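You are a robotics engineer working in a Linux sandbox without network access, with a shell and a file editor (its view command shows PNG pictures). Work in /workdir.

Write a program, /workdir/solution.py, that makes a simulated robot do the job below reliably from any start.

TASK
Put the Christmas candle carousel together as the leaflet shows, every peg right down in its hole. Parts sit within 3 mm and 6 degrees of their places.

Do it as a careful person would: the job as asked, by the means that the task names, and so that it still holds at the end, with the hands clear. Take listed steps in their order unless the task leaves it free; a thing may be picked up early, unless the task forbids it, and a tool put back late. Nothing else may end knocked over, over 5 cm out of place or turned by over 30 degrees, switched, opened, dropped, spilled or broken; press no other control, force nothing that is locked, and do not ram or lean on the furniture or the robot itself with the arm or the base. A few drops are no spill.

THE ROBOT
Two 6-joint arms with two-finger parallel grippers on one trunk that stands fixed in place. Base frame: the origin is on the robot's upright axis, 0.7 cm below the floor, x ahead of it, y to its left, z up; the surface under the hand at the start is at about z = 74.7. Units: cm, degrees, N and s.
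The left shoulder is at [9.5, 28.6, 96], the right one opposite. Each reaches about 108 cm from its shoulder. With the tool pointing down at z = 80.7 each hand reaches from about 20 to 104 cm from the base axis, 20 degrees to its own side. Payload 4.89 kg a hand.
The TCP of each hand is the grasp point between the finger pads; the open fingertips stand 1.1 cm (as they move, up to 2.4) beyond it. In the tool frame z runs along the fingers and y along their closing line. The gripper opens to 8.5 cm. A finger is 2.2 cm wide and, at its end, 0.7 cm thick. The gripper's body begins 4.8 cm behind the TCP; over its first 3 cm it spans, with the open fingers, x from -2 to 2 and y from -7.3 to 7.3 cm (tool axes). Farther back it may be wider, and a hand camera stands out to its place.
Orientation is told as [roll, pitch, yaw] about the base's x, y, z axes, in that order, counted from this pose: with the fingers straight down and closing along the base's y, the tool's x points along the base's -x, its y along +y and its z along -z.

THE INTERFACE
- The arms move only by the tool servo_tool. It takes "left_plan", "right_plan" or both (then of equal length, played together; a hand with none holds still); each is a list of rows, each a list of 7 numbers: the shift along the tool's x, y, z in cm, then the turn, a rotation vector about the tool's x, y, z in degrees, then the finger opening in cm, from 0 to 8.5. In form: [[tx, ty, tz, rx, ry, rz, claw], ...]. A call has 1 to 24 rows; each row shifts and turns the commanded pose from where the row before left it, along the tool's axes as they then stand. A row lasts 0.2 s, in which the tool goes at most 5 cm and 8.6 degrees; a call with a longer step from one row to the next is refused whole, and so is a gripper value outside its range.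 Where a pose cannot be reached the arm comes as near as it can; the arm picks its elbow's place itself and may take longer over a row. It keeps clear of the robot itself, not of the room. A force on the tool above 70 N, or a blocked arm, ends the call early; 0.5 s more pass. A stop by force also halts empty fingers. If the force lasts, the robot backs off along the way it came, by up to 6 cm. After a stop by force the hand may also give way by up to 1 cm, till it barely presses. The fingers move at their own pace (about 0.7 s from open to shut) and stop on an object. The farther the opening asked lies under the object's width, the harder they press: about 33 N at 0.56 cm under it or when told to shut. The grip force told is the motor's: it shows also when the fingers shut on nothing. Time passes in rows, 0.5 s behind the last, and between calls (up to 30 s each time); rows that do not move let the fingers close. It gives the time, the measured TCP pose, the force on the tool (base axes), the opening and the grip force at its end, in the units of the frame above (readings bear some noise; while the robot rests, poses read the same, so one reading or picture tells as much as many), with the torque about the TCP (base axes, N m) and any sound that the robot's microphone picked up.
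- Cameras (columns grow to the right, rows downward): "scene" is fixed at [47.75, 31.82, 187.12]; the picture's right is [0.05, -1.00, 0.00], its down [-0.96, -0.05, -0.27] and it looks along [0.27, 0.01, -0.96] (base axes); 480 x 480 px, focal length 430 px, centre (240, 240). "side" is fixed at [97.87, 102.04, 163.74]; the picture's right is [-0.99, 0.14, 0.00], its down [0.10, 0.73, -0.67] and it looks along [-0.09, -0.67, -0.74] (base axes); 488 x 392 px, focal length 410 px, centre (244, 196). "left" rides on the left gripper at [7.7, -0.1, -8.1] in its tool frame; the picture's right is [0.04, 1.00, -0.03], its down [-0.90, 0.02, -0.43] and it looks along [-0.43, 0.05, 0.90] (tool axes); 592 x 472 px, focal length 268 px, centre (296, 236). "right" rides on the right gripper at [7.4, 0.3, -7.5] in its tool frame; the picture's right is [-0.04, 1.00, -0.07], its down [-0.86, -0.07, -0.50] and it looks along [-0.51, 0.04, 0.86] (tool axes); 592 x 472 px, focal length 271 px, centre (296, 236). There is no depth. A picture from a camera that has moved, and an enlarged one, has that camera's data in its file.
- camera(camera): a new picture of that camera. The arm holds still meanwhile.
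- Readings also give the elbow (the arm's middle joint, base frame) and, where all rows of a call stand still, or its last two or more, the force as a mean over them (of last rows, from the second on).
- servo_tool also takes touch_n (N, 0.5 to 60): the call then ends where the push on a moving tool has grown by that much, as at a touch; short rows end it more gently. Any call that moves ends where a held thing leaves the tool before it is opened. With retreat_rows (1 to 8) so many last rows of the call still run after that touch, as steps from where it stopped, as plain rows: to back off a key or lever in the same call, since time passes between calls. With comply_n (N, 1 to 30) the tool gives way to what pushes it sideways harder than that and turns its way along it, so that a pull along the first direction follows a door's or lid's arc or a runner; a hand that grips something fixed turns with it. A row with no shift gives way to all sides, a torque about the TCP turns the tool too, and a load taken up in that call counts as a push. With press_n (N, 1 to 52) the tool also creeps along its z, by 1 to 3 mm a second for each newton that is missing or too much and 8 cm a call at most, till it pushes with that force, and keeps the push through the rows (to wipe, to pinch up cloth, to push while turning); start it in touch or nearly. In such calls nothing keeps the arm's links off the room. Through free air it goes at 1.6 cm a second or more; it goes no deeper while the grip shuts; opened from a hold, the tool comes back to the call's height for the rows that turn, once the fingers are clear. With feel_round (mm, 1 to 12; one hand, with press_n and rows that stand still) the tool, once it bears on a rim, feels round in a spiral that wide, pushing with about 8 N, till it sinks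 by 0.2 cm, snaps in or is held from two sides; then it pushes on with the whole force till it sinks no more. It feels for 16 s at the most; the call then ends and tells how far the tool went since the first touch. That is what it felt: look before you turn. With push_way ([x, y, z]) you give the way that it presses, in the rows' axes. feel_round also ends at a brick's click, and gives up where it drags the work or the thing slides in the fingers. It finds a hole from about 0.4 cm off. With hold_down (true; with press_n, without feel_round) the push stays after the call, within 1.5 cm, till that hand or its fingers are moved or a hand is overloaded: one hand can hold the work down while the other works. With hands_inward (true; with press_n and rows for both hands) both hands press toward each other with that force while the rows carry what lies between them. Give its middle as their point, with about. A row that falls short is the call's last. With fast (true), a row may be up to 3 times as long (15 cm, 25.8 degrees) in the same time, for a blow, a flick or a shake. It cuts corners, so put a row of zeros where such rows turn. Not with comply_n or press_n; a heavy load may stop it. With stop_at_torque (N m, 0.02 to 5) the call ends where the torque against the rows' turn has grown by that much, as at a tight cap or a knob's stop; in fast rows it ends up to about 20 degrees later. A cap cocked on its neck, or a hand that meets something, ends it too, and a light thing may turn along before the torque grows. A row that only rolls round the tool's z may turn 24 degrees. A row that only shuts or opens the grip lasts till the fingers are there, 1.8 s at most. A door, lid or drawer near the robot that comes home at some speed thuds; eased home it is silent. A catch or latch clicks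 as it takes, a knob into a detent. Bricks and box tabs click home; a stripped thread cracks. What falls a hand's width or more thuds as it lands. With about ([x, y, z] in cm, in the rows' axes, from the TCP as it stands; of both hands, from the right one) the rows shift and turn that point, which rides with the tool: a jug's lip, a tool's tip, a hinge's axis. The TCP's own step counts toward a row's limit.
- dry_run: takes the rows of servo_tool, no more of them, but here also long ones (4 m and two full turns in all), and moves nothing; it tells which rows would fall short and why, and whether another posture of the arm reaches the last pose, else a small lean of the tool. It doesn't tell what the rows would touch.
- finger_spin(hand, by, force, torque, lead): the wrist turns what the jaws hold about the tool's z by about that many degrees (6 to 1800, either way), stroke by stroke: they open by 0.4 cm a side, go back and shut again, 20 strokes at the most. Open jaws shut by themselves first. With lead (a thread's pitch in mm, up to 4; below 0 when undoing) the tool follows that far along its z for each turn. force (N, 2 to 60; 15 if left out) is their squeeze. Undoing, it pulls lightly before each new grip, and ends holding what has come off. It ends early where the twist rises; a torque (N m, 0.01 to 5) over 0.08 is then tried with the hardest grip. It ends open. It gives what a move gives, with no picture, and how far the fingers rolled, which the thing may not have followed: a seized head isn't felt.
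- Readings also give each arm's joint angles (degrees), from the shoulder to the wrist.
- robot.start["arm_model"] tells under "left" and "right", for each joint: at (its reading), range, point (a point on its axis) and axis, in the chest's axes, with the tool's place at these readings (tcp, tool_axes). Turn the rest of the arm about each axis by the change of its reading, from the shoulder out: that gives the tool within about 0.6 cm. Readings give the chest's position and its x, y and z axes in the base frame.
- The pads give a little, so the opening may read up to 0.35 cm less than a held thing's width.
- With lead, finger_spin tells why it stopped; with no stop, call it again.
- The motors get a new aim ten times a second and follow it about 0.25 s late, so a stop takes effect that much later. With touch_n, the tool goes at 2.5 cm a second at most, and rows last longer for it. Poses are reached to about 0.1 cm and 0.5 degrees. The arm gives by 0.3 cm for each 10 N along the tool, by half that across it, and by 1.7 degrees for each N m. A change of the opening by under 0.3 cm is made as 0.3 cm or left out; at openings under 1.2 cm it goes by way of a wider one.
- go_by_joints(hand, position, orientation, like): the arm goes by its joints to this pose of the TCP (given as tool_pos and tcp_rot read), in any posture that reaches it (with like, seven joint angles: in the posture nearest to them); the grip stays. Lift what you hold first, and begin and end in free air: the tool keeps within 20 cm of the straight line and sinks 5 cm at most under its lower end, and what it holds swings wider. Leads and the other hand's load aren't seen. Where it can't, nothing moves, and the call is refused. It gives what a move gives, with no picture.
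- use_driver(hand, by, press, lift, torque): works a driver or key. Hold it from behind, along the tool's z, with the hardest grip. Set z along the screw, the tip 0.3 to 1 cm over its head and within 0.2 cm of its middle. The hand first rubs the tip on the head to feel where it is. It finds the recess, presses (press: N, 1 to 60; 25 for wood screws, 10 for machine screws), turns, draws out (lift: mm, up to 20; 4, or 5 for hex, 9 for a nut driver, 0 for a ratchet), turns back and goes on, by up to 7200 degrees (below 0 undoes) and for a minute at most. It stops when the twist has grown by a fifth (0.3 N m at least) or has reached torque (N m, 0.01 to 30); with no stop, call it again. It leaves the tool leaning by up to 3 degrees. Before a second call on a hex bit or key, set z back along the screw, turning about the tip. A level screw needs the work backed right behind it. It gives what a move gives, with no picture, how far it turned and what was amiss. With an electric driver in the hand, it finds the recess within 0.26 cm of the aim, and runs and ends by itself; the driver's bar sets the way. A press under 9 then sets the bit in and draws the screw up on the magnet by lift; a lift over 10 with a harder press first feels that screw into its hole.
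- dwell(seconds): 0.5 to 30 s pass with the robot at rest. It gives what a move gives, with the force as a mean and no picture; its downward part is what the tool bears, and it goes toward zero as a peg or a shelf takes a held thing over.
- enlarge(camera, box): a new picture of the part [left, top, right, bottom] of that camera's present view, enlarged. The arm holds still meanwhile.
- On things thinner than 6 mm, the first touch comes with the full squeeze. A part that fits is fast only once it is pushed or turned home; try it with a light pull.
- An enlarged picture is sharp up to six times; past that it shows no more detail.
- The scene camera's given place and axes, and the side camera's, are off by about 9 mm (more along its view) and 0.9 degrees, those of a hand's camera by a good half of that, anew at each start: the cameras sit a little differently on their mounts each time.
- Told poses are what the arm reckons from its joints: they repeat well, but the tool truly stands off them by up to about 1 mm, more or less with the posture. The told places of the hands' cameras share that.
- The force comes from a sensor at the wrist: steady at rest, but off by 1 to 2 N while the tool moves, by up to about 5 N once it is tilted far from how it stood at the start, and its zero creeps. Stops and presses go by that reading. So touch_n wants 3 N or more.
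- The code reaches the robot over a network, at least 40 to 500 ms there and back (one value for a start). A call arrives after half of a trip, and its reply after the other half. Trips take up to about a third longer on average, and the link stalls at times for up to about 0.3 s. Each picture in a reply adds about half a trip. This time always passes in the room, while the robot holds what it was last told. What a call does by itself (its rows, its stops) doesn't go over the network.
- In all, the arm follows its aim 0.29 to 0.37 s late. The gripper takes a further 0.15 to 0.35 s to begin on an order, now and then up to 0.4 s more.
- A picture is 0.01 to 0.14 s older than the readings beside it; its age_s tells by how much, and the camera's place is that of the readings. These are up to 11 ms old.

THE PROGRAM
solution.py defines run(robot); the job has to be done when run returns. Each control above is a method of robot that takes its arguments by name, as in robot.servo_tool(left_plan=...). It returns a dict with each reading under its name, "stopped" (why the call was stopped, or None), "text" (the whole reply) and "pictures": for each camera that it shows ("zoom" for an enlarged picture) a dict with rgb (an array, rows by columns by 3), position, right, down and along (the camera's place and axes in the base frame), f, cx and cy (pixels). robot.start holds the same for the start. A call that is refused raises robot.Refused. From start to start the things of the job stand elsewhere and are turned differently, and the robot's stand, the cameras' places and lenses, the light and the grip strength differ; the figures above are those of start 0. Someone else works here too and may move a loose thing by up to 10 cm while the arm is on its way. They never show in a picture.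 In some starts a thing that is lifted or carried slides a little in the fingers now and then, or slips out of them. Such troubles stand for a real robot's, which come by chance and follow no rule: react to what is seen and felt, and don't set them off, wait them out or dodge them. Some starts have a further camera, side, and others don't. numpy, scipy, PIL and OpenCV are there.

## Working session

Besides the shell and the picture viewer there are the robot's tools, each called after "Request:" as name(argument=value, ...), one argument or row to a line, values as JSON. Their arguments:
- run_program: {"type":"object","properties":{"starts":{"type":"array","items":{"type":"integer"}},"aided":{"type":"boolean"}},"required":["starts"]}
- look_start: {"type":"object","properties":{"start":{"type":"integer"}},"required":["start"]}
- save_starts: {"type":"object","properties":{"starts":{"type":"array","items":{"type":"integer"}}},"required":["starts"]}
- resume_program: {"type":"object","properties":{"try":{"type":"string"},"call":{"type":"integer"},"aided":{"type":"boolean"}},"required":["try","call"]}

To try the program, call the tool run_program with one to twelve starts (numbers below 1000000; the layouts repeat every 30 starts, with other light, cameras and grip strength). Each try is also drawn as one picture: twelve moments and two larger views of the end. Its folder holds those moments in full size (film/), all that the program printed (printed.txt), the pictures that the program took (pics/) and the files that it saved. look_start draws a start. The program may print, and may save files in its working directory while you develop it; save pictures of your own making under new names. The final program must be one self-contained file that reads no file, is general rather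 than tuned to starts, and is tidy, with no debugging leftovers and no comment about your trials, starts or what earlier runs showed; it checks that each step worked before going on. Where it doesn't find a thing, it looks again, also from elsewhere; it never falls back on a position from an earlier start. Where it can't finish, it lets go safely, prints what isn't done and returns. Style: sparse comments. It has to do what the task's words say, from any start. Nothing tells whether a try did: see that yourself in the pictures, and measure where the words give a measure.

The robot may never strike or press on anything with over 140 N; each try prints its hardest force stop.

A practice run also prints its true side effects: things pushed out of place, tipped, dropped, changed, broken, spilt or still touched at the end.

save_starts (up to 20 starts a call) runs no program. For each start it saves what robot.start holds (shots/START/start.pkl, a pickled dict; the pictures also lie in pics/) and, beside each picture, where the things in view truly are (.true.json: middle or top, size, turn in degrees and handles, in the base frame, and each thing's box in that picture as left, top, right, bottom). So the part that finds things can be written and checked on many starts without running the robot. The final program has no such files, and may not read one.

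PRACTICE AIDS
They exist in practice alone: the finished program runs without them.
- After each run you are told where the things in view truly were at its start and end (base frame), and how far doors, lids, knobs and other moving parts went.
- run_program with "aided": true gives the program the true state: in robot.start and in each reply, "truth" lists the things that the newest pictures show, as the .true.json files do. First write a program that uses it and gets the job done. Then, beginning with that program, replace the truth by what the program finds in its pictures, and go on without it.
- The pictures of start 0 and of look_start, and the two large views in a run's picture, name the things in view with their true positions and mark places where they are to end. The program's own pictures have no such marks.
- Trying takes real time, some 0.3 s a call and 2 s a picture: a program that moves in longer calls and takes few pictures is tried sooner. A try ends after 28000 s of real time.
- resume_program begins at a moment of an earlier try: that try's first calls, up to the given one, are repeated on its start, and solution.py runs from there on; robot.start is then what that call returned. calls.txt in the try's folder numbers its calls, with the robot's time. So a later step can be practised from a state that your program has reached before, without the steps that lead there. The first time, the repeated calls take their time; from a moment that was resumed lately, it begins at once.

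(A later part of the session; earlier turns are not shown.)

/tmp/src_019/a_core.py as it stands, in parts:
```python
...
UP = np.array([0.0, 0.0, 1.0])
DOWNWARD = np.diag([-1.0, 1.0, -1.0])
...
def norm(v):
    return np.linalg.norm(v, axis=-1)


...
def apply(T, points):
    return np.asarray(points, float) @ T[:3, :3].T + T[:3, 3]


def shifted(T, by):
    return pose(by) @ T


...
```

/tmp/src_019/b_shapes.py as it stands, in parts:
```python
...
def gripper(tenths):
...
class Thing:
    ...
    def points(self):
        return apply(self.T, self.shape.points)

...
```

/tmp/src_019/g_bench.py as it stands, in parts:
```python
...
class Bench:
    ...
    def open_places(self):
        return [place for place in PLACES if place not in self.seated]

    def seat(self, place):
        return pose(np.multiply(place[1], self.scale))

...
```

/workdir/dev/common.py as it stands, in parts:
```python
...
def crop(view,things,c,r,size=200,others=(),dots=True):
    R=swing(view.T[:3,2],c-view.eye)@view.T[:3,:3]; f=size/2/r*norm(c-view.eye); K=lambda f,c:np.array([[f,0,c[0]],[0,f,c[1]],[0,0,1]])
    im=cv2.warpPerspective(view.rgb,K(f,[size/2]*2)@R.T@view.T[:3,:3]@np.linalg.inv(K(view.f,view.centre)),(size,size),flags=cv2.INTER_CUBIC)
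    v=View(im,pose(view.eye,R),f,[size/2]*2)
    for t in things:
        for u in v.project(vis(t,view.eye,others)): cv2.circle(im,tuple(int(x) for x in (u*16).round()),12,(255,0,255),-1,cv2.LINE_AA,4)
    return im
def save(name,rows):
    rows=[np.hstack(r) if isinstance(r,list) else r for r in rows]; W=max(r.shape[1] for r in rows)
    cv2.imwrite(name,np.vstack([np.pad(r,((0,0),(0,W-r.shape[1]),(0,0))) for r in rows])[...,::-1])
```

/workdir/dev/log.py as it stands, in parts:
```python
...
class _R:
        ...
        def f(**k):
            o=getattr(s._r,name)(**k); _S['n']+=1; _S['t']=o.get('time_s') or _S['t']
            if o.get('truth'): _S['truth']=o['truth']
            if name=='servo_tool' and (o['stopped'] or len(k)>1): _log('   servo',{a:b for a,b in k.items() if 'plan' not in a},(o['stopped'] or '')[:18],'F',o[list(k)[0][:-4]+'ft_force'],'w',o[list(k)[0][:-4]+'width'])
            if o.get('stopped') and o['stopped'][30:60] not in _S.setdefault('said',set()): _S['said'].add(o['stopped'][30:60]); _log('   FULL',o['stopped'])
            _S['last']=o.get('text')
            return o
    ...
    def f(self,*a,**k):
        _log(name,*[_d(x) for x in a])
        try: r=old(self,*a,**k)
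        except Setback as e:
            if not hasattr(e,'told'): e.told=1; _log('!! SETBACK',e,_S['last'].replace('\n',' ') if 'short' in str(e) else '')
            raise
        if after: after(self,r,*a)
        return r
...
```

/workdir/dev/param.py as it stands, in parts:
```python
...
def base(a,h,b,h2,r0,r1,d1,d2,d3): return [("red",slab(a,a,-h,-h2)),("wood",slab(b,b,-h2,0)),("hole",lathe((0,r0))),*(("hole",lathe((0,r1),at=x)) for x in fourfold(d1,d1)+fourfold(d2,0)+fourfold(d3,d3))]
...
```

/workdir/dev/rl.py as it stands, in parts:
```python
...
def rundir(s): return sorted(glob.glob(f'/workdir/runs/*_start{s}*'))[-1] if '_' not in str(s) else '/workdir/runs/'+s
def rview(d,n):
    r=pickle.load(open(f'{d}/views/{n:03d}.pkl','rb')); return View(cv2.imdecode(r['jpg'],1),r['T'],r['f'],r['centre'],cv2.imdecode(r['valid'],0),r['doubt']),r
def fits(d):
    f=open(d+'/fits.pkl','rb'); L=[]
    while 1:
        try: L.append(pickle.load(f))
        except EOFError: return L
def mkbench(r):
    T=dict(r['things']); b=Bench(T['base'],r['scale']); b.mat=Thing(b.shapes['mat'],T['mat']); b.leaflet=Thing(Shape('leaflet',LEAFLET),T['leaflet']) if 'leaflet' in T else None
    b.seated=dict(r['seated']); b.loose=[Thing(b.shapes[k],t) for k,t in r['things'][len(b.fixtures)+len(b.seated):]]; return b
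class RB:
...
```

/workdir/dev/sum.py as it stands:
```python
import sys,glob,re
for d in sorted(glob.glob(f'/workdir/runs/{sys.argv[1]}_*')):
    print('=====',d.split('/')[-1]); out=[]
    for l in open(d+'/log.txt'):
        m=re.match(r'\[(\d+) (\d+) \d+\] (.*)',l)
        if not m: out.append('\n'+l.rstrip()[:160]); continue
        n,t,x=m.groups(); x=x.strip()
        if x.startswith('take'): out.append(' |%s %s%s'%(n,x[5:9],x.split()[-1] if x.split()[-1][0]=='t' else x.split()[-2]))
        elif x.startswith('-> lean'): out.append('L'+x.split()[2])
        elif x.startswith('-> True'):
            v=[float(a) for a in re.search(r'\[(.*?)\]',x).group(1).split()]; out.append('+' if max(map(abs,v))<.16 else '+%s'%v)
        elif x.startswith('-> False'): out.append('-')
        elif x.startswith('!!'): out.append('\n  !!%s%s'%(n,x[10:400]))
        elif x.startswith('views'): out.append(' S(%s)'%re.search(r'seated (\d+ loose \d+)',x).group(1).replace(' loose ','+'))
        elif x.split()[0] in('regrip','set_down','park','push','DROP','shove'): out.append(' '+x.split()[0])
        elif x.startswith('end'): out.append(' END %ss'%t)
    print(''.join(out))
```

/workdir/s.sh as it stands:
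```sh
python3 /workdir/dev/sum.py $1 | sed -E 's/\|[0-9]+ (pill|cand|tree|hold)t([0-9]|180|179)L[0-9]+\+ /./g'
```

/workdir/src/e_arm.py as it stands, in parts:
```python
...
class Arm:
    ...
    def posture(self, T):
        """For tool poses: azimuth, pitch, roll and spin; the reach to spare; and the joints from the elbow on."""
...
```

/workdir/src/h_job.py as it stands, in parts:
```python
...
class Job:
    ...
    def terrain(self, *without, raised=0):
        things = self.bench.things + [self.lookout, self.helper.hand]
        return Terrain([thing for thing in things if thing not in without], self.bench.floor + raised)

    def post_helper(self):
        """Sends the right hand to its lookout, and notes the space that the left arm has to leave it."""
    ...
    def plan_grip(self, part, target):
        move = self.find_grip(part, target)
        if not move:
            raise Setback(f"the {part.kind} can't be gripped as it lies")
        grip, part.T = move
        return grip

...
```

```bash
cd /workdir && ./s.sh 021
```

```text
===== 021_start181
 S(0+19) |56 turnt0L15 DROP S(0+19) |107 turnt101L125 regrip |124 turnt71L35+ .....|216 treet0L10 DROP S(6+13) ..|298 treet94L85 regrip |316 treet71L30+ |334 holdt0L5 DROP S(9+10) |386 holdt46L10+ |400 holdt47L35+ |415 holdt48L25+ |431 holdt47L65 regrip |449 holdt71L15+ ....S(17+2) |567 rooft1L5 DROP S(17+2) |618 rooft1L5+ |633 fan@t0L25 DROP S(18+1) |685 fan@t0L25+ S(19+0) END 994s
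===== 021_start187
 S(0+19) |54 turnt0L20 DROP S(0+19) |100 turnt22L45+ ....|174 treet0L10 DROP S(5+14) ...|266 treet70L10 S(8+11) |312 treet84L80 regrip |330 treet71L40+ .|362 holdt1L0 DROP S(10+9) |409 holdt1L0 DROP S(10+9) |455 holdt46L25+ |469 holdt47L35+ |485 holdt45
  !!487 the arm stopped: it fell short time_s: 836.3 left_tool_pos: [37.25, 22.79, 88.23] left_tcp_rot: [-33.9, 7.3, 43.7] left_ft_force: [0.5, -0.8, -1.5] left_moment: [0.01, -0.03, 0.02] left_width: 8.5 left_grip_force: 0.0 left_joint angles: [-14.4, -18.7, 0.0, 159.2, 152.9, 57.5, 35.2] left_elbow: [-7.0, 37.89, 136.31] left hand out of reach, approached as far as the arm can: row 13 (row 13 S(12+7) |523 holdt45
  !!527 the arm stopped: it fell short time_s: 891.4 left_tool_pos: [41.36, 14.76, 80.56] left_tcp_rot: [-8.2, 28.9, 45.8] left_ft_force: [-0.6, -0.1, -1.6] left_moment: [-0.08, -0.04, 0.04] left_width: 3.51 left_grip_force: 0.1 left_joint angles: [4.3, 15.7, 0.0, 132.1, 134.9, 62.7, 49.1] left_elbow: [17.4, 40.41, 136.9] right_tool_pos: [46.25, -26.81, 107.68] right_tcp_rot: [0.8, -48.6, 55.2] S(12+7) |563 holdt45L20 set_down S(12+7) |611 holdt48L25+ ....S(17+2) |721 rooft1L0 DROP S(17+2) |767 rooft1L0+ |782 fan@t0L40 DROP S(18+1) |829 fan@t0L45 S(18+1) |874 fan@t0L45+ S(19+0) END 1499s
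===== 021_start189
 S(0+19) push park |56 holdt1L0 set_down push
  !!71 the base can't be pushed on S(0+19) push S(0+19) |157 turnt0L10 DROP S(0+18) |208 turnt0L10+ ....|282 treet0L10 DROP S(5+12) ...S(8+9) S(8+9) S(8+9) S(8+9) S(8+9) S(8+9) END 641s
===== 021_start198
 S(0+19) push park |56 rooft1L0 set_down
  !!65 the roof has slipped out of the fingers S(0+19) push park |106 holdt1L0 set_down push park |117 holdt0L0 set_down push park |129 rooft1L0 set_down push park |141 rooft0L0 set_down push park |153 rooft0L0 set_down push park |165 rooft0L0 set_down push park |177 rooft0L0 set_down push park |189 rooft0L0 set_down |201 turnt0L15 DROP S(0+19) push park |253 rooft1L0 set_down push park |264 rooft1L0 set_down push park |276 rooft1L0 set_down push park |288 rooft0L0 set_down push park |300 rooft1L25 set_down push park |312 rooft0L0 set_down push park |324 rooft1L0 set_down push park |336 rooft0L0 set_down |348 turnt92
  !!356 the fingers met something S(0+19) push park |397 rooft1L15 set_down push park |408 turnt93
  !!412 the turntable is no longer where it was S(0+19) push park |453 rooft1L0 set_down push park |464 rooft0L0 set_down push park |476 rooft0L0 set_down push park |488 rooft0L0 set_down push park |500 rooft0L0 set_down push park |512 rooft0L0 set_down push park |524 rooft0L0 set_down push park |536 rooft0L0 set_down |548 turnt22L35+ ....|623 treet0L5 DROP S(5+14) push park |674 rooft1L0 set_down push park |685 rooft1L0 set_down push park |697 rooft1L0 set_down push park |709 rooft1L0 set_down push park |721 rooft1L0 set_down push park |733 rooft1L0 set_down push park |745 rooft1L0 set_down push park |757 rooft1L0 set_down ...|816 treet99L85 regrip |835 treet71L45+ |852 holdt0L0 DROP S(9+10) push park |904 rooft1L0 set_down push park |915 rooft1L0 set_down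 push park |927 rooft1L0 set_down push park |939 rooft1L0 set_down push park |951 rooft1L0 set_down push park |963 rooft1L0 set_down push park |975 rooft1L0 set_down push park |987 rooft1L0 set_down |999 holdt1L0 DROP S(9+10) push park |1051 rooft1L0 set_down push park |1062 rooft1L0 set_down push park |1074 rooft1L0 set_down push park |1086 rooft1L0 set_down push park |1098 rooft1L0 set_down push park |1110 rooft1L0 set_down push park |1122 rooft1L0 set_down push park |1134 rooft1L0 set_down |1146 holdt0L0 DROP S(9+10) push park |1198 rooft1L0 set_down push park |1209 rooft1L0 set_down push park |1221 rooft1L0 set_down push park |1233 rooft1L0 set_down push park |1245 rooft1L0 set_down push park |1257 rooft1L0 set_down push park |1269 rooft1L0 set_down push park |1281 rooft1L0 set_down |1293 holdt47L30+ |1308 holdt46L5+ |1324 holdt47L30+ |1340 holdt112L105 regrip |1359 holdt71L30-+ ....S(17+2) push park |1483 rooft1L0 set_down push park |1494 rooft1L0 set_down push park |1506 rooft1L0 set_down push park |1518 rooft1L0 set_down push park |1530 rooft1L0 set_down push park |1542 rooft1L0 set_down push park |1554 rooft1L0 set_down push park |1566 rooft1L0 set_down |1578 rooft1L5 DROP S(17+2) push park |1630 rooft1L0 set_down push park |1641 rooft1L0 set_down push park |1653 rooft1L0 set_down
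  !!1663 the roof has slipped out of the fingers S(17+2) push park |1704 rooft1L0 set_down push park |1715 rooft1L0 set_down push park |1727 rooft1L0 set_down push park |1739 rooft0L0 set_down push park |1751 rooft0L0 set_down push park |1763 rooft1L0 set_down push park |1775 rooft0L0 set_down push park |1787 rooft1L0 set_down |1799 rooft1L5+ |1815 fan@t0L40 DROP S(18+1) push S(18+1) |1913 fan@t3L40+ S(19+0) END 2846s
===== 021_start205
 S(0+19) |56 turnt0L10 DROP S(0+19) |104 turnt101L125 regrip |121 turnt71L35+ .....|214 treet0L10 DROP S(6+13) ..|293 treet100L100 regrip |311 treet71L35-+ |334 holdt2L0 DROP S(9+10) |383 holdt0L0 DROP S(9+10) |431 holdt1
  !!436 the holder is no longer where it was S(9+10) |474 holdt2L0 DROP S(9+10) .|536 holdt48L25+ park |551 holdt179L175 set_down
  !!562 the arm stopped: it fell short time_s: 745.5 left_tool_pos: [34.45, -0.48, 84.18] left_tcp_rot: [34.1, 61.6, -144.3] left_ft_force: [3.3, 0.4, 4.1] left_moment: [-0.01, 0.74, -0.1] left_width: 0.75 left_grip_force: 84.7 left_joint angles: [63.0, 46.3, 0.0, 129.8, 224.6, 143.6, -127.6] left_elbow: [19.28, 14.31, 125.28] left hand out of reach, approached as far as the arm can: row 9 (row set_down
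  !!563 the arm stopped: it fell short time_s: 747.1 left_tool_pos: [34.45, -0.47, 84.29] left_tcp_rot: [33.0, 62.0, -145.7] left_ft_force: [3.2, 0.4, 3.3] left_moment: [0.04, 0.65, -0.11] left_width: 0.75 left_grip_force: 85.1 left_joint angles: [63.0, 46.2, 0.0, 129.9, 224.8, 143.4, -128.7] left_elbow: [19.3, 14.31, 125.38] left hand out of reach, approached as far as the arm can: row 3 (row  set_down
  !!564 the arm stopped: it fell short time_s: 748.6 left_tool_pos: [34.44, -0.48, 84.29] left_tcp_rot: [33.0, 62.0, -145.7] left_ft_force: [3.3, 0.5, 3.3] left_moment: [0.02, 0.65, -0.12] left_width: 0.75 left_grip_force: 84.4 left_joint angles: [63.0, 46.2, 0.0, 129.9, 224.8, 143.4, -128.7] left_elbow: [19.3, 14.31, 125.38] left hand out of reach, approached as far as the arm can: row 2 (row  set_down
  !!565 the arm stopped: it fell short time_s: 750.1 left_tool_pos: [34.44, -0.48, 84.29] left_tcp_rot: [33.0, 62.0, -145.7] left_ft_force: [3.0, 0.4, 3.5] left_moment: [0.03, 0.67, -0.1] left_width: 0.75 left_grip_force: 84.8 left_joint angles: [63.0, 46.2, 0.0, 129.9, 224.8, 143.4, -128.7] left_elbow: [19.3, 14.31, 125.38] left hand out of reach, approached as far as the arm can: row 2 (row 2 set_down
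  !!566 the arm stopped: it fell short time_s: 751.5 left_tool_pos: [34.44, -0.48, 84.29] left_tcp_rot: [33.0, 62.0, -145.7] left_ft_force: [3.3, 0.6, 3.4] left_moment: [0.02, 0.65, -0.13] left_width: 0.75 left_grip_force: 84.2 left_joint angles: [63.0, 46.2, 0.0, 129.9, 224.8, 143.4, -128.7] left_elbow: [19.3, 14.31, 125.38] left hand out of reach, approached as far as the arm can: row 2 (row  set_down
  !!567 the arm stopped: it fell short time_s: 753.0 left_tool_pos: [34.44, -0.48, 84.29] left_tcp_rot: [33.0, 62.0, -145.7] left_ft_force: [3.0, 0.2, 3.2] left_moment: [0.05, 0.62, -0.07] left_width: 0.75 left_grip_force: 84.5 left_joint angles: [63.0, 46.2, 0.0, 129.9, 224.8, 143.4, -128.7] left_elbow: [19.3, 14.31, 125.38] left hand out of reach, approached as far as the arm can: row 2 (row  set_down
  !!568 the arm stopped: it fell short time_s: 754.4 left_tool_pos: [34.44, -0.48, 84.29] left_tcp_rot: [33.0, 62.0, -145.7] left_ft_force: [3.5, 0.5, 3.2] left_moment: [0.03, 0.64, -0.12] left_width: 0.75 left_grip_force: 85.1 left_joint angles: [63.0, 46.2, 0.0, 129.9, 224.8, 143.4, -128.7] left_elbow: [19.3, 14.31, 125.38] left hand out of reach, approached as far as the arm can: row 2 (row  set_down
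  !!569 the arm stopped: it fell short time_s: 755.9 left_tool_pos: [34.45, -0.48, 84.29] left_tcp_rot: [33.0, 62.0, -145.7] left_ft_force: [3.1, 0.4, 3.5] left_moment: [0.03, 0.66, -0.09] left_width: 0.75 left_grip_force: 84.2 left_joint angles: [63.0, 46.2, 0.0, 129.9, 224.8, 143.4, -128.7] left_elbow: [19.3, 14.31, 125.38] left hand out of reach, approached as far as the arm can: row 2 (row  set_down
  !!570 the arm stopped: it fell short time_s: 757.4 left_tool_pos: [34.45, -0.48, 84.29] left_tcp_rot: [33.0, 62.0, -145.7] left_ft_force: [3.2, 0.7, 3.2] left_moment: [0.01, 0.63, -0.15] left_width: 0.75 left_grip_force: 84.5 left_joint angles: [63.0, 46.2, 0.0, 129.9, 224.8, 143.4, -128.7] left_elbow: [19.3, 14.31, 125.38] left hand out of reach, approached as far as the arm can: row 2 (row  set_down
  !!571 the arm stopped: it fell short time_s: 758.9 left_tool_pos: [34.44, -0.48, 84.29] left_tcp_rot: [33.0, 62.0, -145.7] left_ft_force: [3.2, 0.6, 3.4] left_moment: [0.02, 0.65, -0.13] left_width: 0.75 left_grip_force: 84.8 left_joint angles: [63.0, 46.2, 0.0, 129.9, 224.8, 143.4, -128.7] left_elbow: [19.3, 14.31, 125.38] left hand out of reach, approached as far as the arm can: row 2 (row  END 759s
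```

```bash
cd /workdir && sed -i 's/x\[10:400\]/x[10:70]/' dev/sum.py; grep -h "SETBACK the arm" runs/021_start187/log.txt runs/021_start205/log.txt | head -4 | sed -E 's/left_ft_force.*left_joint/joint/; s/right_tool_pos.*right_elbow[^]]*\]//' | cut -c1-1100; sed -n 7,22p runs/021_start198/log.txt | cut -c1-170; grep -B8 "^\[527 .*SETB" runs/021_start187/log.txt | cut -c1-170;  grep -A22 "^\[563 .*take" runs/021_start187/log.txt | cut -c1-170 | grep -v fit
```

```text
[487 836 1280] !! SETBACK the arm stopped: it fell short time_s: 836.3 left_tool_pos: [37.25, 22.79, 88.23] left_tcp_rot: [-33.9, 7.3, 43.7] joint angles: [-14.4, -18.7, 0.0, 159.2, 152.9, 57.5, 35.2] left_elbow: [-7.0, 37.89, 136.31] left hand out of reach, approached as far as the arm can: row 13 (row 13: the arm would meet the robot's body; short by 1.7 cm and 0.0 degrees)  left joints allow a turn about the tool's z of: [210.0, -140.0] chest position: [0.02, 0.0, 95.99] chest axes: [[1.0, 0.0001, -0.0003], [-0.0001, 1.0, -0.0001], [0.0003, 0.0001, 1.0]]
[527 891 1349] !! SETBACK the arm stopped: it fell short time_s: 891.4 left_tool_pos: [41.36, 14.76, 80.56] left_tcp_rot: [-8.2, 28.9, 45.8] joint angles: [4.3, 15.7, 0.0, 132.1, 134.9, 62.7, 49.1] left_elbow: [17.4, 40.41, 136.9]  left joints allow a turn about the tool's z of: [220.0, -120.0] chest position: [-0.0, -0.01, 95.99] chest axes: [[1.0, -0.0001, 0.0], [0.0001, 1.0, -0.0001], [0.0, 0.0001, 1.0]]
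[562 746 1297] !! SETBACK the arm stopped: it fell short time_s: 745.5 left_tool_pos: [34.45, -0.48, 84.18] left_tcp_rot: [34.1, 61.6, -144.3] joint angles: [63.0, 46.3, 0.0, 129.8, 224.6, 143.6, -127.6] left_elbow: [19.28, 14.31, 125.28] left hand out of reach, approached as far as the arm can: row 9 (row 9: the arm would meet the robot's body; short by 0.1 cm and 6.0 degrees)  left joints allow a turn about the tool's z of: [40.0, -300.0] chest position: [0.01, -0.01, 96.0] chest axes: [[1.0, 0.0, 0.0], [0.0, 1.0, 0.0], [0.0, 0.0, 1.0]]
[563 747 1300] !! SETBACK the arm stopped: it fell short time_s: 747.1 left_tool_pos: [34.45, -0.47, 84.29] left_tcp_rot: [33.0, 62.0, -145.7] joint angles: [63.0, 46.2, 0.0, 129.9, 224.8, 143.4, -128.7] left_elbow: [19.3, 14.31, 125.38] left hand out of reach, approached as far as the arm can: row 3 (row 3: the arm would meet the robot's body; short by 0.0 cm and 7.0 degrees)  left joints allow a turn about the tool's z of: [40.0, -300.0] chest position: [0.01, -0.01, 96.0] chest axes: [[1.0, 0.0, 0.0], [0.0, 1.0, 0.0], [0.0, 0.0, 1.0]]
[56 52 132]    fit aligned group [16] d [-0.07 -0.11  0.11] [-0.2  0.  -0.1] sup 0.70 shown 1.00
[56 52 132] move_base
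[56 52 132] push base@[85.8 24.9 75.4] t0    
[56 52 132] park roof@[87.  44.1 75.7] t1 
[56 52 132] take roof@[87.  44.1 75.7] t1 None
[59 87 162]    fit examine roof [17, 18] d [ 0.03 -0.04 -0.02] [0.  0.  0.2] sup 0.70 shown 1.77
[61 91 166]    fit take roof [17, 18, 19] d [-0.   -0.01  0.01] [ 0.2  0.1 -0.1] sup 0.73 shown 2.62
[61 91 166]    fit take roof [19] d [-0.   -0.    0.01] [ 0.1  0.1 -0. ] sup 0.76 shown 0.88
[63 94 169]    servo {'touch_n': 6}  F [0.1, 0.2, 0.3] w 4.24
[63 94 169] seize roof@[87.  44.  75.6] t0 
[64 96 173]     left w 2.4 F [-0.2 -0.3  0.4]
[64 96 173]    -> lean 0 w 2.4 q [ 11.  -0.   0. -10.]
[64 96 173] set_down  
[65 98 178]    servo {} stopped in row 5 ( F [0.2, 0.3, -0.1] w 1.76
[65 98 178]    FULL stopped in row 5 (left hand): the held thing left the tool; the commanded pose is now the measured one
[65 98 178] !! SETBACK the roof has slipped out of the fingers 
[487 836 1280] !! SETBACK the arm stopped: it fell short time_s: 836.3 left_tool_pos: [37.25, 22.79, 88.23] left_tcp_rot: [-33.9, 7.3, 43.7] left_ft_force: [0.5, -0.8, -1
[487 836 1280] survey
[523 875 1330]    fit find_base group [132, 133, 134, 135, 136, 137, 138] d [ 0.02  0.12 -0.01] [ 0.1  0.  -0. ] sup 0.79 shown 6.61
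[523 875 1330] find_parts 
[523 875 1333]    views [132, 133, 134, 135, 136, 137, 138] scale 0.980 base@[83.3 32.3 75.8] t0 mat z 74.82 seated 12 loose 7 roof@[88.8 55.9 76. ] t1 m0.70; fan@[110.2 
[523 875 1333] move_base
[523 875 1334] take holder@[40.3 13.6 74.8] t45 
[526 887 1345]    fit examine holder [139, 140] d [ 0.01 -0.08 -0.02] [1.3 1.8 0. ] sup 0.80 shown 1.98
[527 891 1349] !! SETBACK the arm stopped: it fell short time_s: 891.4 left_tool_pos: [41.36, 14.76, 80.56] left_tcp_rot: [-8.2, 28.9, 45.8] left_ft_force: [-0.6, -0.1, -
[563 930 1401] take holder@[40.3 13.6 74.8] t45 
[570 952 1420]    servo {'touch_n': 6}  F [-0.7, -0.1, -1.3] w 3.51
[570 952 1420] seize holder@[40.3 13.5 74.8] t47 
[571 954 1427]     left w 1.83 F [-0.5 -0.6  2. ]
[571 954 1427]    -> lean 20 w 1.83 q [ -6. -11. -24.  63.]
[572 959 1439] set_down 
[574 967 1451]    servo {'touch_n': 4} stopped in row 9 ( F [-0.6, 0.1, 0.8] w 1.83
[575 969 1453] survey
[611 1007 1499] find_parts 
[611 1007 1501]    views [151, 152, 153, 154, 155, 156, 157] scale 0.980 base@[83.3 32.3 75.8] t0 mat z 74.82 seated 12 loose 7 roof@[88.8 55.9 76. ] t1 m0.69; fan@[110.2
[611 1007 1501] move_base
[611 1007 1502] take holder@[35.6  6.8 74.8] t48 
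[618 1025 1520]    servo {'touch_n': 6}  F [-0.4, -0.1, 1.1] w 3.47
[618 1025 1520] seize holder@[35.5  6.7 74.8] t48 
[619 1026 1522]     left w 1.83 F [-0.5 -0.2  1.1]
[619 1026 1522]    -> lean 25 w 1.83 q [-34. -23.   1.  -2.]
```

```bash
cd /workdir && cat > /tmp/a.py <<'E'
import sys; sys.path.insert(0,'/workdir/dev')
from rl import *
d=rundir(187); rb=RB(d); v,r=rview(d,140); j=Job(rb); b=j.bench=mkbench(r)
def go(T): j.helper.tool=T
j.helper.go=go; j.post_helper()
part=min(b.loose,key=lambda p:norm(p.centre-[40.3,13.6,74.8])); part.T=[f[3] for f in fits(d) if f[0]==526][0]
place=b.open_places[0]; g=j.plan_grip(part,(b.base.T@b.seat(place),j.terrain())); goal=part.T@g.T
hover = min(part.points[:, 2].max() - apply(goal, gripper(round(g.width * 10)).points)[:, 2].min(), 5) + 1
G=shifted(goal,UP*hover); print(G[:3,3],Rotation.from_matrix(G[:3,:3]@DOWNWARD).as_euler('xyz',degrees=True),j.arm.posture(G))
print('from',r['tool'][:3,3],j.arm.posture(r['tool']))
E
python3 /tmp/a.py; ls runs/021_start205/film; sed -n '485,489p;523,529p;570,574p' runs/021_start187/calls.txt | tr '\n' ';'
```

```text
[40.98 14.92 80.2 ] [-8.39 30.6  48.21] (array([ -3.13, -13.26, -28.97,  50.2 ]), np.float64(49.382200706096086), array([[ 17.59,  41.36, 136.88],
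       [ 37.48,  40.27, 103.11],
       [ 36.75,  26.89, 103.11],
       [ 46.47,  26.36, 100.82]]))
from [37.76 22.7  87.19] (array([ 13.7 ,  12.42, -32.1 ,  34.88]), np.float64(66.56676186706137), array([[ -4.01,  39.55, 137.22],
       [ 17.77,  44.86, 105.06],
       [ 20.94,  31.85, 105.06],
       [ 30.43,  34.16, 107.21]]))
00_0s.png
01_25s.png
02_52s.png
03_111s.png
04_149s.png
05_192s.png
06_245s.png
07_308s.png
08_385s.png
09_505s.png
10_637s.png
11_759s.png
485 829.5 s servo_tool;486 832.7 s servo_tool;487 836.3 s servo_tool;488 840.7 s servo_tool;489 841.1 s enlarge;523 876.7 s enlarge;524 887.4 s servo_tool;525 887.8 s enlarge;526 888.4 s enlarge;527 891.4 s servo_tool;528 895.5 s servo_tool;529 895.9 s enlarge;570 951.8 s servo_tool;571 954.1 s servo_tool;572 959.2 s servo_tool;573 964.4 s servo_tool;574 967.0 s servo_tool;
```

```bash
cd /workdir && python3 -c "
from PIL import Image
im=Image.open('runs/021_start205/film.png'); im.crop((0,400,1280,1000)).save('v/b.png')"
```

```text
(no output)
```

View /workdir/v/b.png

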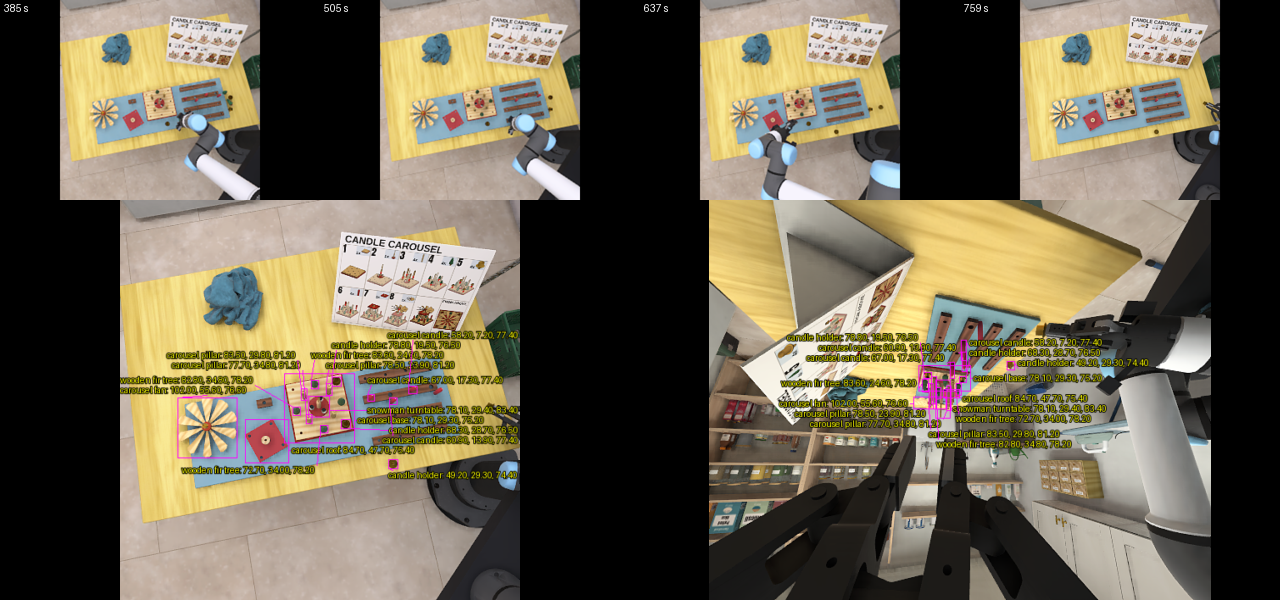

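```bash
cd /workdir && cat build.sh && wc -l src/*.py && cat src/a_core.py src/e_arm.py
```

```text
#!/bin/sh
cd /workdir; cat src/*.py > solution.py; [ "$1" = final ] || cat dev/log.py $@ >> solution.py; python3 -c "import solution"; wc -l solution.py
  106 src/a_core.py
  204 src/b_shapes.py
  195 src/c_view.py
  189 src/d_fit.py
  200 src/e_arm.py
  119 src/f_plan.py
  140 src/g_bench.py
  490 src/h_job.py
 1643 total
"""Assembles the candle carousel with the left hand while the right hand's camera watches from the side."""
import itertools
from functools import cached_property, lru_cache

import cv2
import numpy as np
from scipy import ndimage
from scipy.optimize import least_squares, linear_sum_assignment
from scipy.spatial import ConvexHull
from scipy.spatial.transform import Rotation

UP = np.array([0.0, 0.0, 1.0])
DOWNWARD = np.diag([-1.0, 1.0, -1.0])
RANDOM = np.random.default_rng(0)


class Setback(Exception):
    """A step did not work out."""


# ---------------------------------------------------------------- geometry

def norm(v):
    return np.linalg.norm(v, axis=-1)


def span(v):
    """The level part of a length."""
    return norm(v[..., :2])


def dot(a, b):
    return (a * b).sum(-1)


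def unit(v):
    v = np.asarray(v, float)
    return v / np.maximum(norm(v), 1e-9)[..., None]


def turn(degrees):
    return cv2.Rodrigues(np.radians(np.asarray(degrees, float)))[0]


def turn_of(R):
    return Rotation.from_matrix(R).as_rotvec(degrees=True)


def angle(a, b):
    return np.degrees(np.arccos(np.clip(dot(unit(a), unit(b)), -1, 1)))


def bearing(v):
    return np.degrees(np.arctan2(v[..., 1], v[..., 0]))


def heading(degrees):
    a = np.radians(degrees)
    return np.stack([np.cos(a), np.sin(a), 0 * a], -1)


def swing(a, b):
    """The least rotation that takes direction a to b."""
    return turn(unit(np.cross(a, b)) * angle(a, b))


def pose(p=(0, 0, 0), R=np.eye(3)):
    T = np.eye(4)
    T[:3, :3], T[:3, 3] = R, p
    return T


def inverse(T):
    return pose(-T[:3, 3] @ T[:3, :3], T[:3, :3].T)


def apply(T, points):
    return np.asarray(points, float) @ T[:3, :3].T + T[:3, 3]


def shifted(T, by):
    return pose(by) @ T


def spun(degrees):
    return pose(R=turn(UP * degrees))


def levelled(T):
    return pose(T[:3, 3], swing(T[:3, 2], UP) @ T[:3, :3])


def nudged(T, step):
    return T @ pose(step[:3], turn(step[3:]))


def offset(A, B):
    """The step that nudges pose A to pose B."""
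    D = inverse(A) @ B
    return np.r_[D[:3, 3], turn_of(D[:3, :3])]


def grid(*axes):
    return np.stack(np.meshgrid(*axes, indexing="ij"), -1).reshape(-1, len(axes)).astype(float)


# ---------------------------------------------------------------- the arms

ROOM_TO_TAKE, ROOM_TO_LEAVE = 1.6, 1.0


class Terrain:
    """The heights of the things' tops, widened by several margins."""
    CELL, CORNER, SIZE = 0.2, np.array([0, -70]), np.array([700, 900])
    MARGINS = (1, 2, 4, 7, 13)

    def __init__(self, things, floor):
        self.top = np.full(self.SIZE, floor, np.float32)
        for thing in things:
            for piece in thing.shape.pieces:
                self.stamp(piece, thing.T)

    def cells(self, points):
        return np.clip((points[..., :2] - self.CORNER) / self.CELL + 0.5, 0, self.SIZE - 1).astype(int)

    def stamp(self, piece, T):
        cells, back = self.cells(apply(T, piece.points)), inverse(T)
        cells = grid(*map(np.arange, cells.min(0), cells.max(0) + 1)).astype(int)
        ground = np.c_[cells * self.CELL + self.CORNER, np.zeros(len(cells))]
        tops = 1e5 * (1 - piece.entry(apply(back, ground.mean(0) + UP * 1e5), apply(back, ground)))
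        self.top[tuple(cells.T)] = np.maximum(self.top[tuple(cells.T)], tops)

    @cached_property
    def widened(self):
        maps = [self.top]
        for r in np.diff((0, *self.MARGINS)):
            maps.append(cv2.dilate(maps[-1], np.uint8(np.hypot(*np.ogrid[-r:r + 1, -r:r + 1]) < r + 0.45)))
        return np.stack(maps[1:], -1).reshape(-1, len(self.MARGINS))

    def swept(self, step):
        """The terrain that something meets on a level step of that size."""
        swept = Terrain([], 0)
        for shift in np.linspace(0, step[:2] / self.CELL, int(span(step) * 2) + 2).round().astype(int):
            swept.top = np.maximum(swept.top, np.roll(self.top, -shift, (0, 1)))
        return swept

    def height(self, points):
        return self.top[tuple(self.cells(points).T)]

    def gaps(self, points):
        """For each set of points and each margin, the least height of the points over the terrain."""
        return (points[..., 2:] - self.widened[self.cells(points) @ (self.SIZE[1], 1)]).min(-2)


def placed(poses, points):
    return points @ poses[:, :3, :3].transpose(0, 2, 1) + poses[:, None, :3, 3]


class Arm:
    def __init__(self, robot, side):
        self.robot, self.side = robot, side
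        self.read(robot.start)
        self.aim, self.claw = self.tool, 8.5
        self.held = self.origin = None
        model = robot.start["arm_model"][side]
        points, axes = np.array(model["point"]), np.array(model["axis"])
        flat = points - np.outer(points @ axes[1], axes[1])
        self.shoulder = points[0] + robot.start["chest position"]
        self.upper, self.fore = norm(flat[3] - flat[1]), norm(flat[4] - flat[3])
        self.aside = (points[5] - points[0]) @ axes[1]
        self.wrist = abs((points[6] - points[5]) @ axes[5])
        self.length = abs((model["tcp"] - points[5]) @ axes[6])

    def read(self, reply):
        R = Rotation.from_euler("xyz", reply[self.side + "_tcp_rot"], degrees=True).as_matrix()
        self.tool = pose(reply[self.side + "_tool_pos"], R @ DOWNWARD)
        self.width, self.force = reply[self.side + "_width"], np.array(reply[self.side + "_ft_force"])

    @property
    def hand(self):
        return Thing(gripper(round(self.width * 10)), self.tool)

    @property
    def load(self):
        return Thing(self.held.shape, self.tool @ self.held.T)

    def posture(self, T):
        """For tool poses: azimuth, pitch, roll and spin; the reach to spare; and the joints from the elbow on."""
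        x, z = T[..., :3, 0], T[..., :3, 2]
        last = T[..., :3, 3] - self.length * z - self.shoulder
        azimuth = bearing(last) - np.degrees(np.arcsin(self.aside / np.maximum(span(last), 20)))
        ahead, across = heading(azimuth), heading(azimuth + 90)
        w = unit(np.cross(z, across))
        middle = last - self.wrist * w
        first = middle - self.aside * across
        reach = norm(first)[..., None]
        along = np.minimum((reach ** 2 + self.upper ** 2 - self.fore ** 2) / (2 * reach), self.upper)
        elbow = unit(first) * along + np.cross(unit(first), across) * np.sqrt(self.upper ** 2 - along ** 2)
        pitch, spin = np.degrees([np.arctan2(w[..., 2], dot(w, ahead)), np.arctan2(dot(x, np.cross(z, w)), -dot(x, w))])
        angles = np.stack([azimuth, pitch, 90 - angle(z, across), spin], -1)
        return angles, self.upper + self.fore - reach[..., 0], np.stack([elbow, first, middle, last], -2) + self.shoulder

    @staticmethod
    def attitude(azimuth, pitch, roll, spin):
        return turn(UP * azimuth) @ turn([0, -pitch, 0]) @ turn([roll, 0, 0]) @ turn(UP * spin) @ DOWNWARD

    def body(self, poses, width):
        """Points on the gripper and under the wrist and forearm, for each tool pose."""
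        joints = self.posture(poses)[2]
        blend = np.array([np.interp([0.55, 0.7, 0.85, 1, 1.33, 1.67, 2, 2.5, 3], range(4), row) for row in np.eye(4)]).T
        ball = np.vstack([heading(np.arange(0, 360, 45)) * 6 - UP * 4.5, heading(np.arange(0, 360, 120)) * 2.5 - UP * 7])
        links = ((blend @ joints)[:, :, None] + ball).reshape(len(poses), -1, 3)
        return np.concatenate([placed(poses, gripper(round(width * 10)).skin), links], 1)

    def within_reach(self, poses, pivot):
        """The poses, leaned toward the shoulder about a point of the tool as far as it takes to reach them."""
        poses = np.array(poses)
        for _ in range(60):
            angles, spare, _ = self.posture(poses)
            far = spare < 0.6
            if not far.any():
                break
            (azimuth, pitch), lack = angles[far, :2].T, np.minimum(0.63 - spare[far], 1.5)[:, None]
            point = placed(poses[far], pivot[None])[:, 0] - heading(azimuth) * lack * (pitch >= 48)[:, None]
            lean = Rotation.from_rotvec(heading(azimuth - 90) * lack * 1.5 * (pitch < 48)[:, None], degrees=True)
            poses[far, :3, :3] = lean.as_matrix() @ poses[far, :3, :3]
            poses[far, :3, 3] = point - poses[far, :3, :3] @ pivot
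        return poses

    def between(self, A, B, shares):
        a, b = self.posture(A)[0], self.posture(B)[0]
        poses = [pose(A[:3, 3] + (B[:3, 3] - A[:3, 3]) * s, self.attitude(*(a + (b - a) * s))) for s in shares]
        return self.within_reach(poses, self.held.T[:3, 3] if self.held else UP * 2)

    def leg(self, A, B, stride):
        """Poses that lead from A to B, gently at both ends."""
        for count in itertools.count(1):
            paces = np.minimum(np.minimum(np.arange(count), np.arange(count)[::-1]) + (0.4 if stride > 1 else 1), 1)
            poses = self.between(A, B, np.cumsum([0, *paces]) / paces.sum())
            steps = np.array([offset(a, b) for a, b in zip(poses, poses[1:])])
            if norm(steps[:, :3]).max() <= stride and norm(steps[:, 3:]).max() < 8.3:
                return list(poses[1:])
            if count > 150:
                raise Setback("there is no smooth way for the arm")

    def play(self, poses, restarts=2, **options):
        """Runs through the poses; tells why it stopped early, if it did."""
        chunk = np.array_split(poses, (len(poses) + 23) // 24)[0]
        rows = [[*offset(a, b).tolist(), float(self.claw)] for a, b in zip([self.aim, *chunk], chunk)]
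        reply = self.robot.servo_tool(**{self.side + "_plan": rows}, **options)
        self.read(reply)
        miss = offset(chunk[-1], self.tool)
        why = reply["stopped"] or ("it fell short" if norm(miss[:3]) > 1 or norm(miss[3:]) > 3 else None)
        self.aim = pose(self.tool[:3, 3], (chunk[-1] if norm(miss[3:]) < 1 else self.tool)[:3, :3]) if why else chunk[-1]
        if self.held and self.width < self.claw + 0.2:
            kind, self.held = self.held.kind, None
            raise Setback(f"the {kind} has slipped out of the fingers")
        if why and "left the tool" in why and restarts:
            return self.play(poses[np.argmin([norm(offset(self.tool, T)) for T in chunk]):], restarts - 1, **options)
        return why if why or len(chunk) == len(poses) else self.play(poses[len(chunk):], **options)

    def go(self, *goals, stride=4.8):
        why = self.play([p for a, b in zip((self.aim, *goals), goals) for p in self.leg(a, b, stride)])
        if why:
            raise Setback(f"the arm stopped: {why}")

    def travel(self, goal, terrain, claw=None):
        """Goes straight up, over whatever stands on the way, and straight down to the goal."""
        step = offset(self.aim, goal)
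        if norm(step[:3]) < 1 and norm(step[3:]) < 5 and claw is None:
            return self.go(goal)
        poses = self.between(self.aim, goal, np.linspace(0, 1, 30))
        points = self.body(poses, max(self.width, claw or 0))
        if self.held:
            points = np.concatenate([points, placed(poses @ self.held.T, self.held.shape.skin)], 1)
        height = (poses[:, 2, 3] - terrain.gaps(points)[:, -1]).max() + 2
        up, over = (shifted(T, UP * max(height - T[2, 3], 0)) for T in (self.aim, goal))
        if claw is not None and claw > self.claw and height > self.aim[2, 3]:
            self.go(up)
        self.claw = self.claw if claw is None else claw
        self.go(*[T for T, end in ((up, self.aim), (over, goal)) if T[2, 3] > end[2, 3] + 0.01], goal)

    def creep(self, goal, stride=1.0, **options):
        """A short move that brings the measured pose, not the commanded one, to the goal."""
        step = offset(self.tool, goal)
        count = int(max(norm(step[:3]) / stride, norm(step[3:]) / 4)) + 1
        return self.play([nudged(self.aim, step * (i + 1) / count) for i in range(count)], **options)

    def grip(self, claw):
        self.claw = claw
        self.play([self.aim])

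    def seize(self, part, width, slack=0.0):
        """Shuts the fingers on a part that should be that wide."""
        self.grip(max(width - 0.8, 0))
        if not 0.95 * width - 0.3 < self.width < 1.05 * width + 0.2 + slack:
            self.grip(min(max(width, self.width) + ROOM_TO_LEAVE, 8.5))
            raise Setback(f"the fingers missed the {part.kind}")
        self.held, self.origin = Thing(part.shape, inverse(self.tool) @ part.T), part.T

    def let_go(self):
        part, self.held = self.load, None
        self.grip(min(self.width + ROOM_TO_LEAVE, 8.5))
        return part
```

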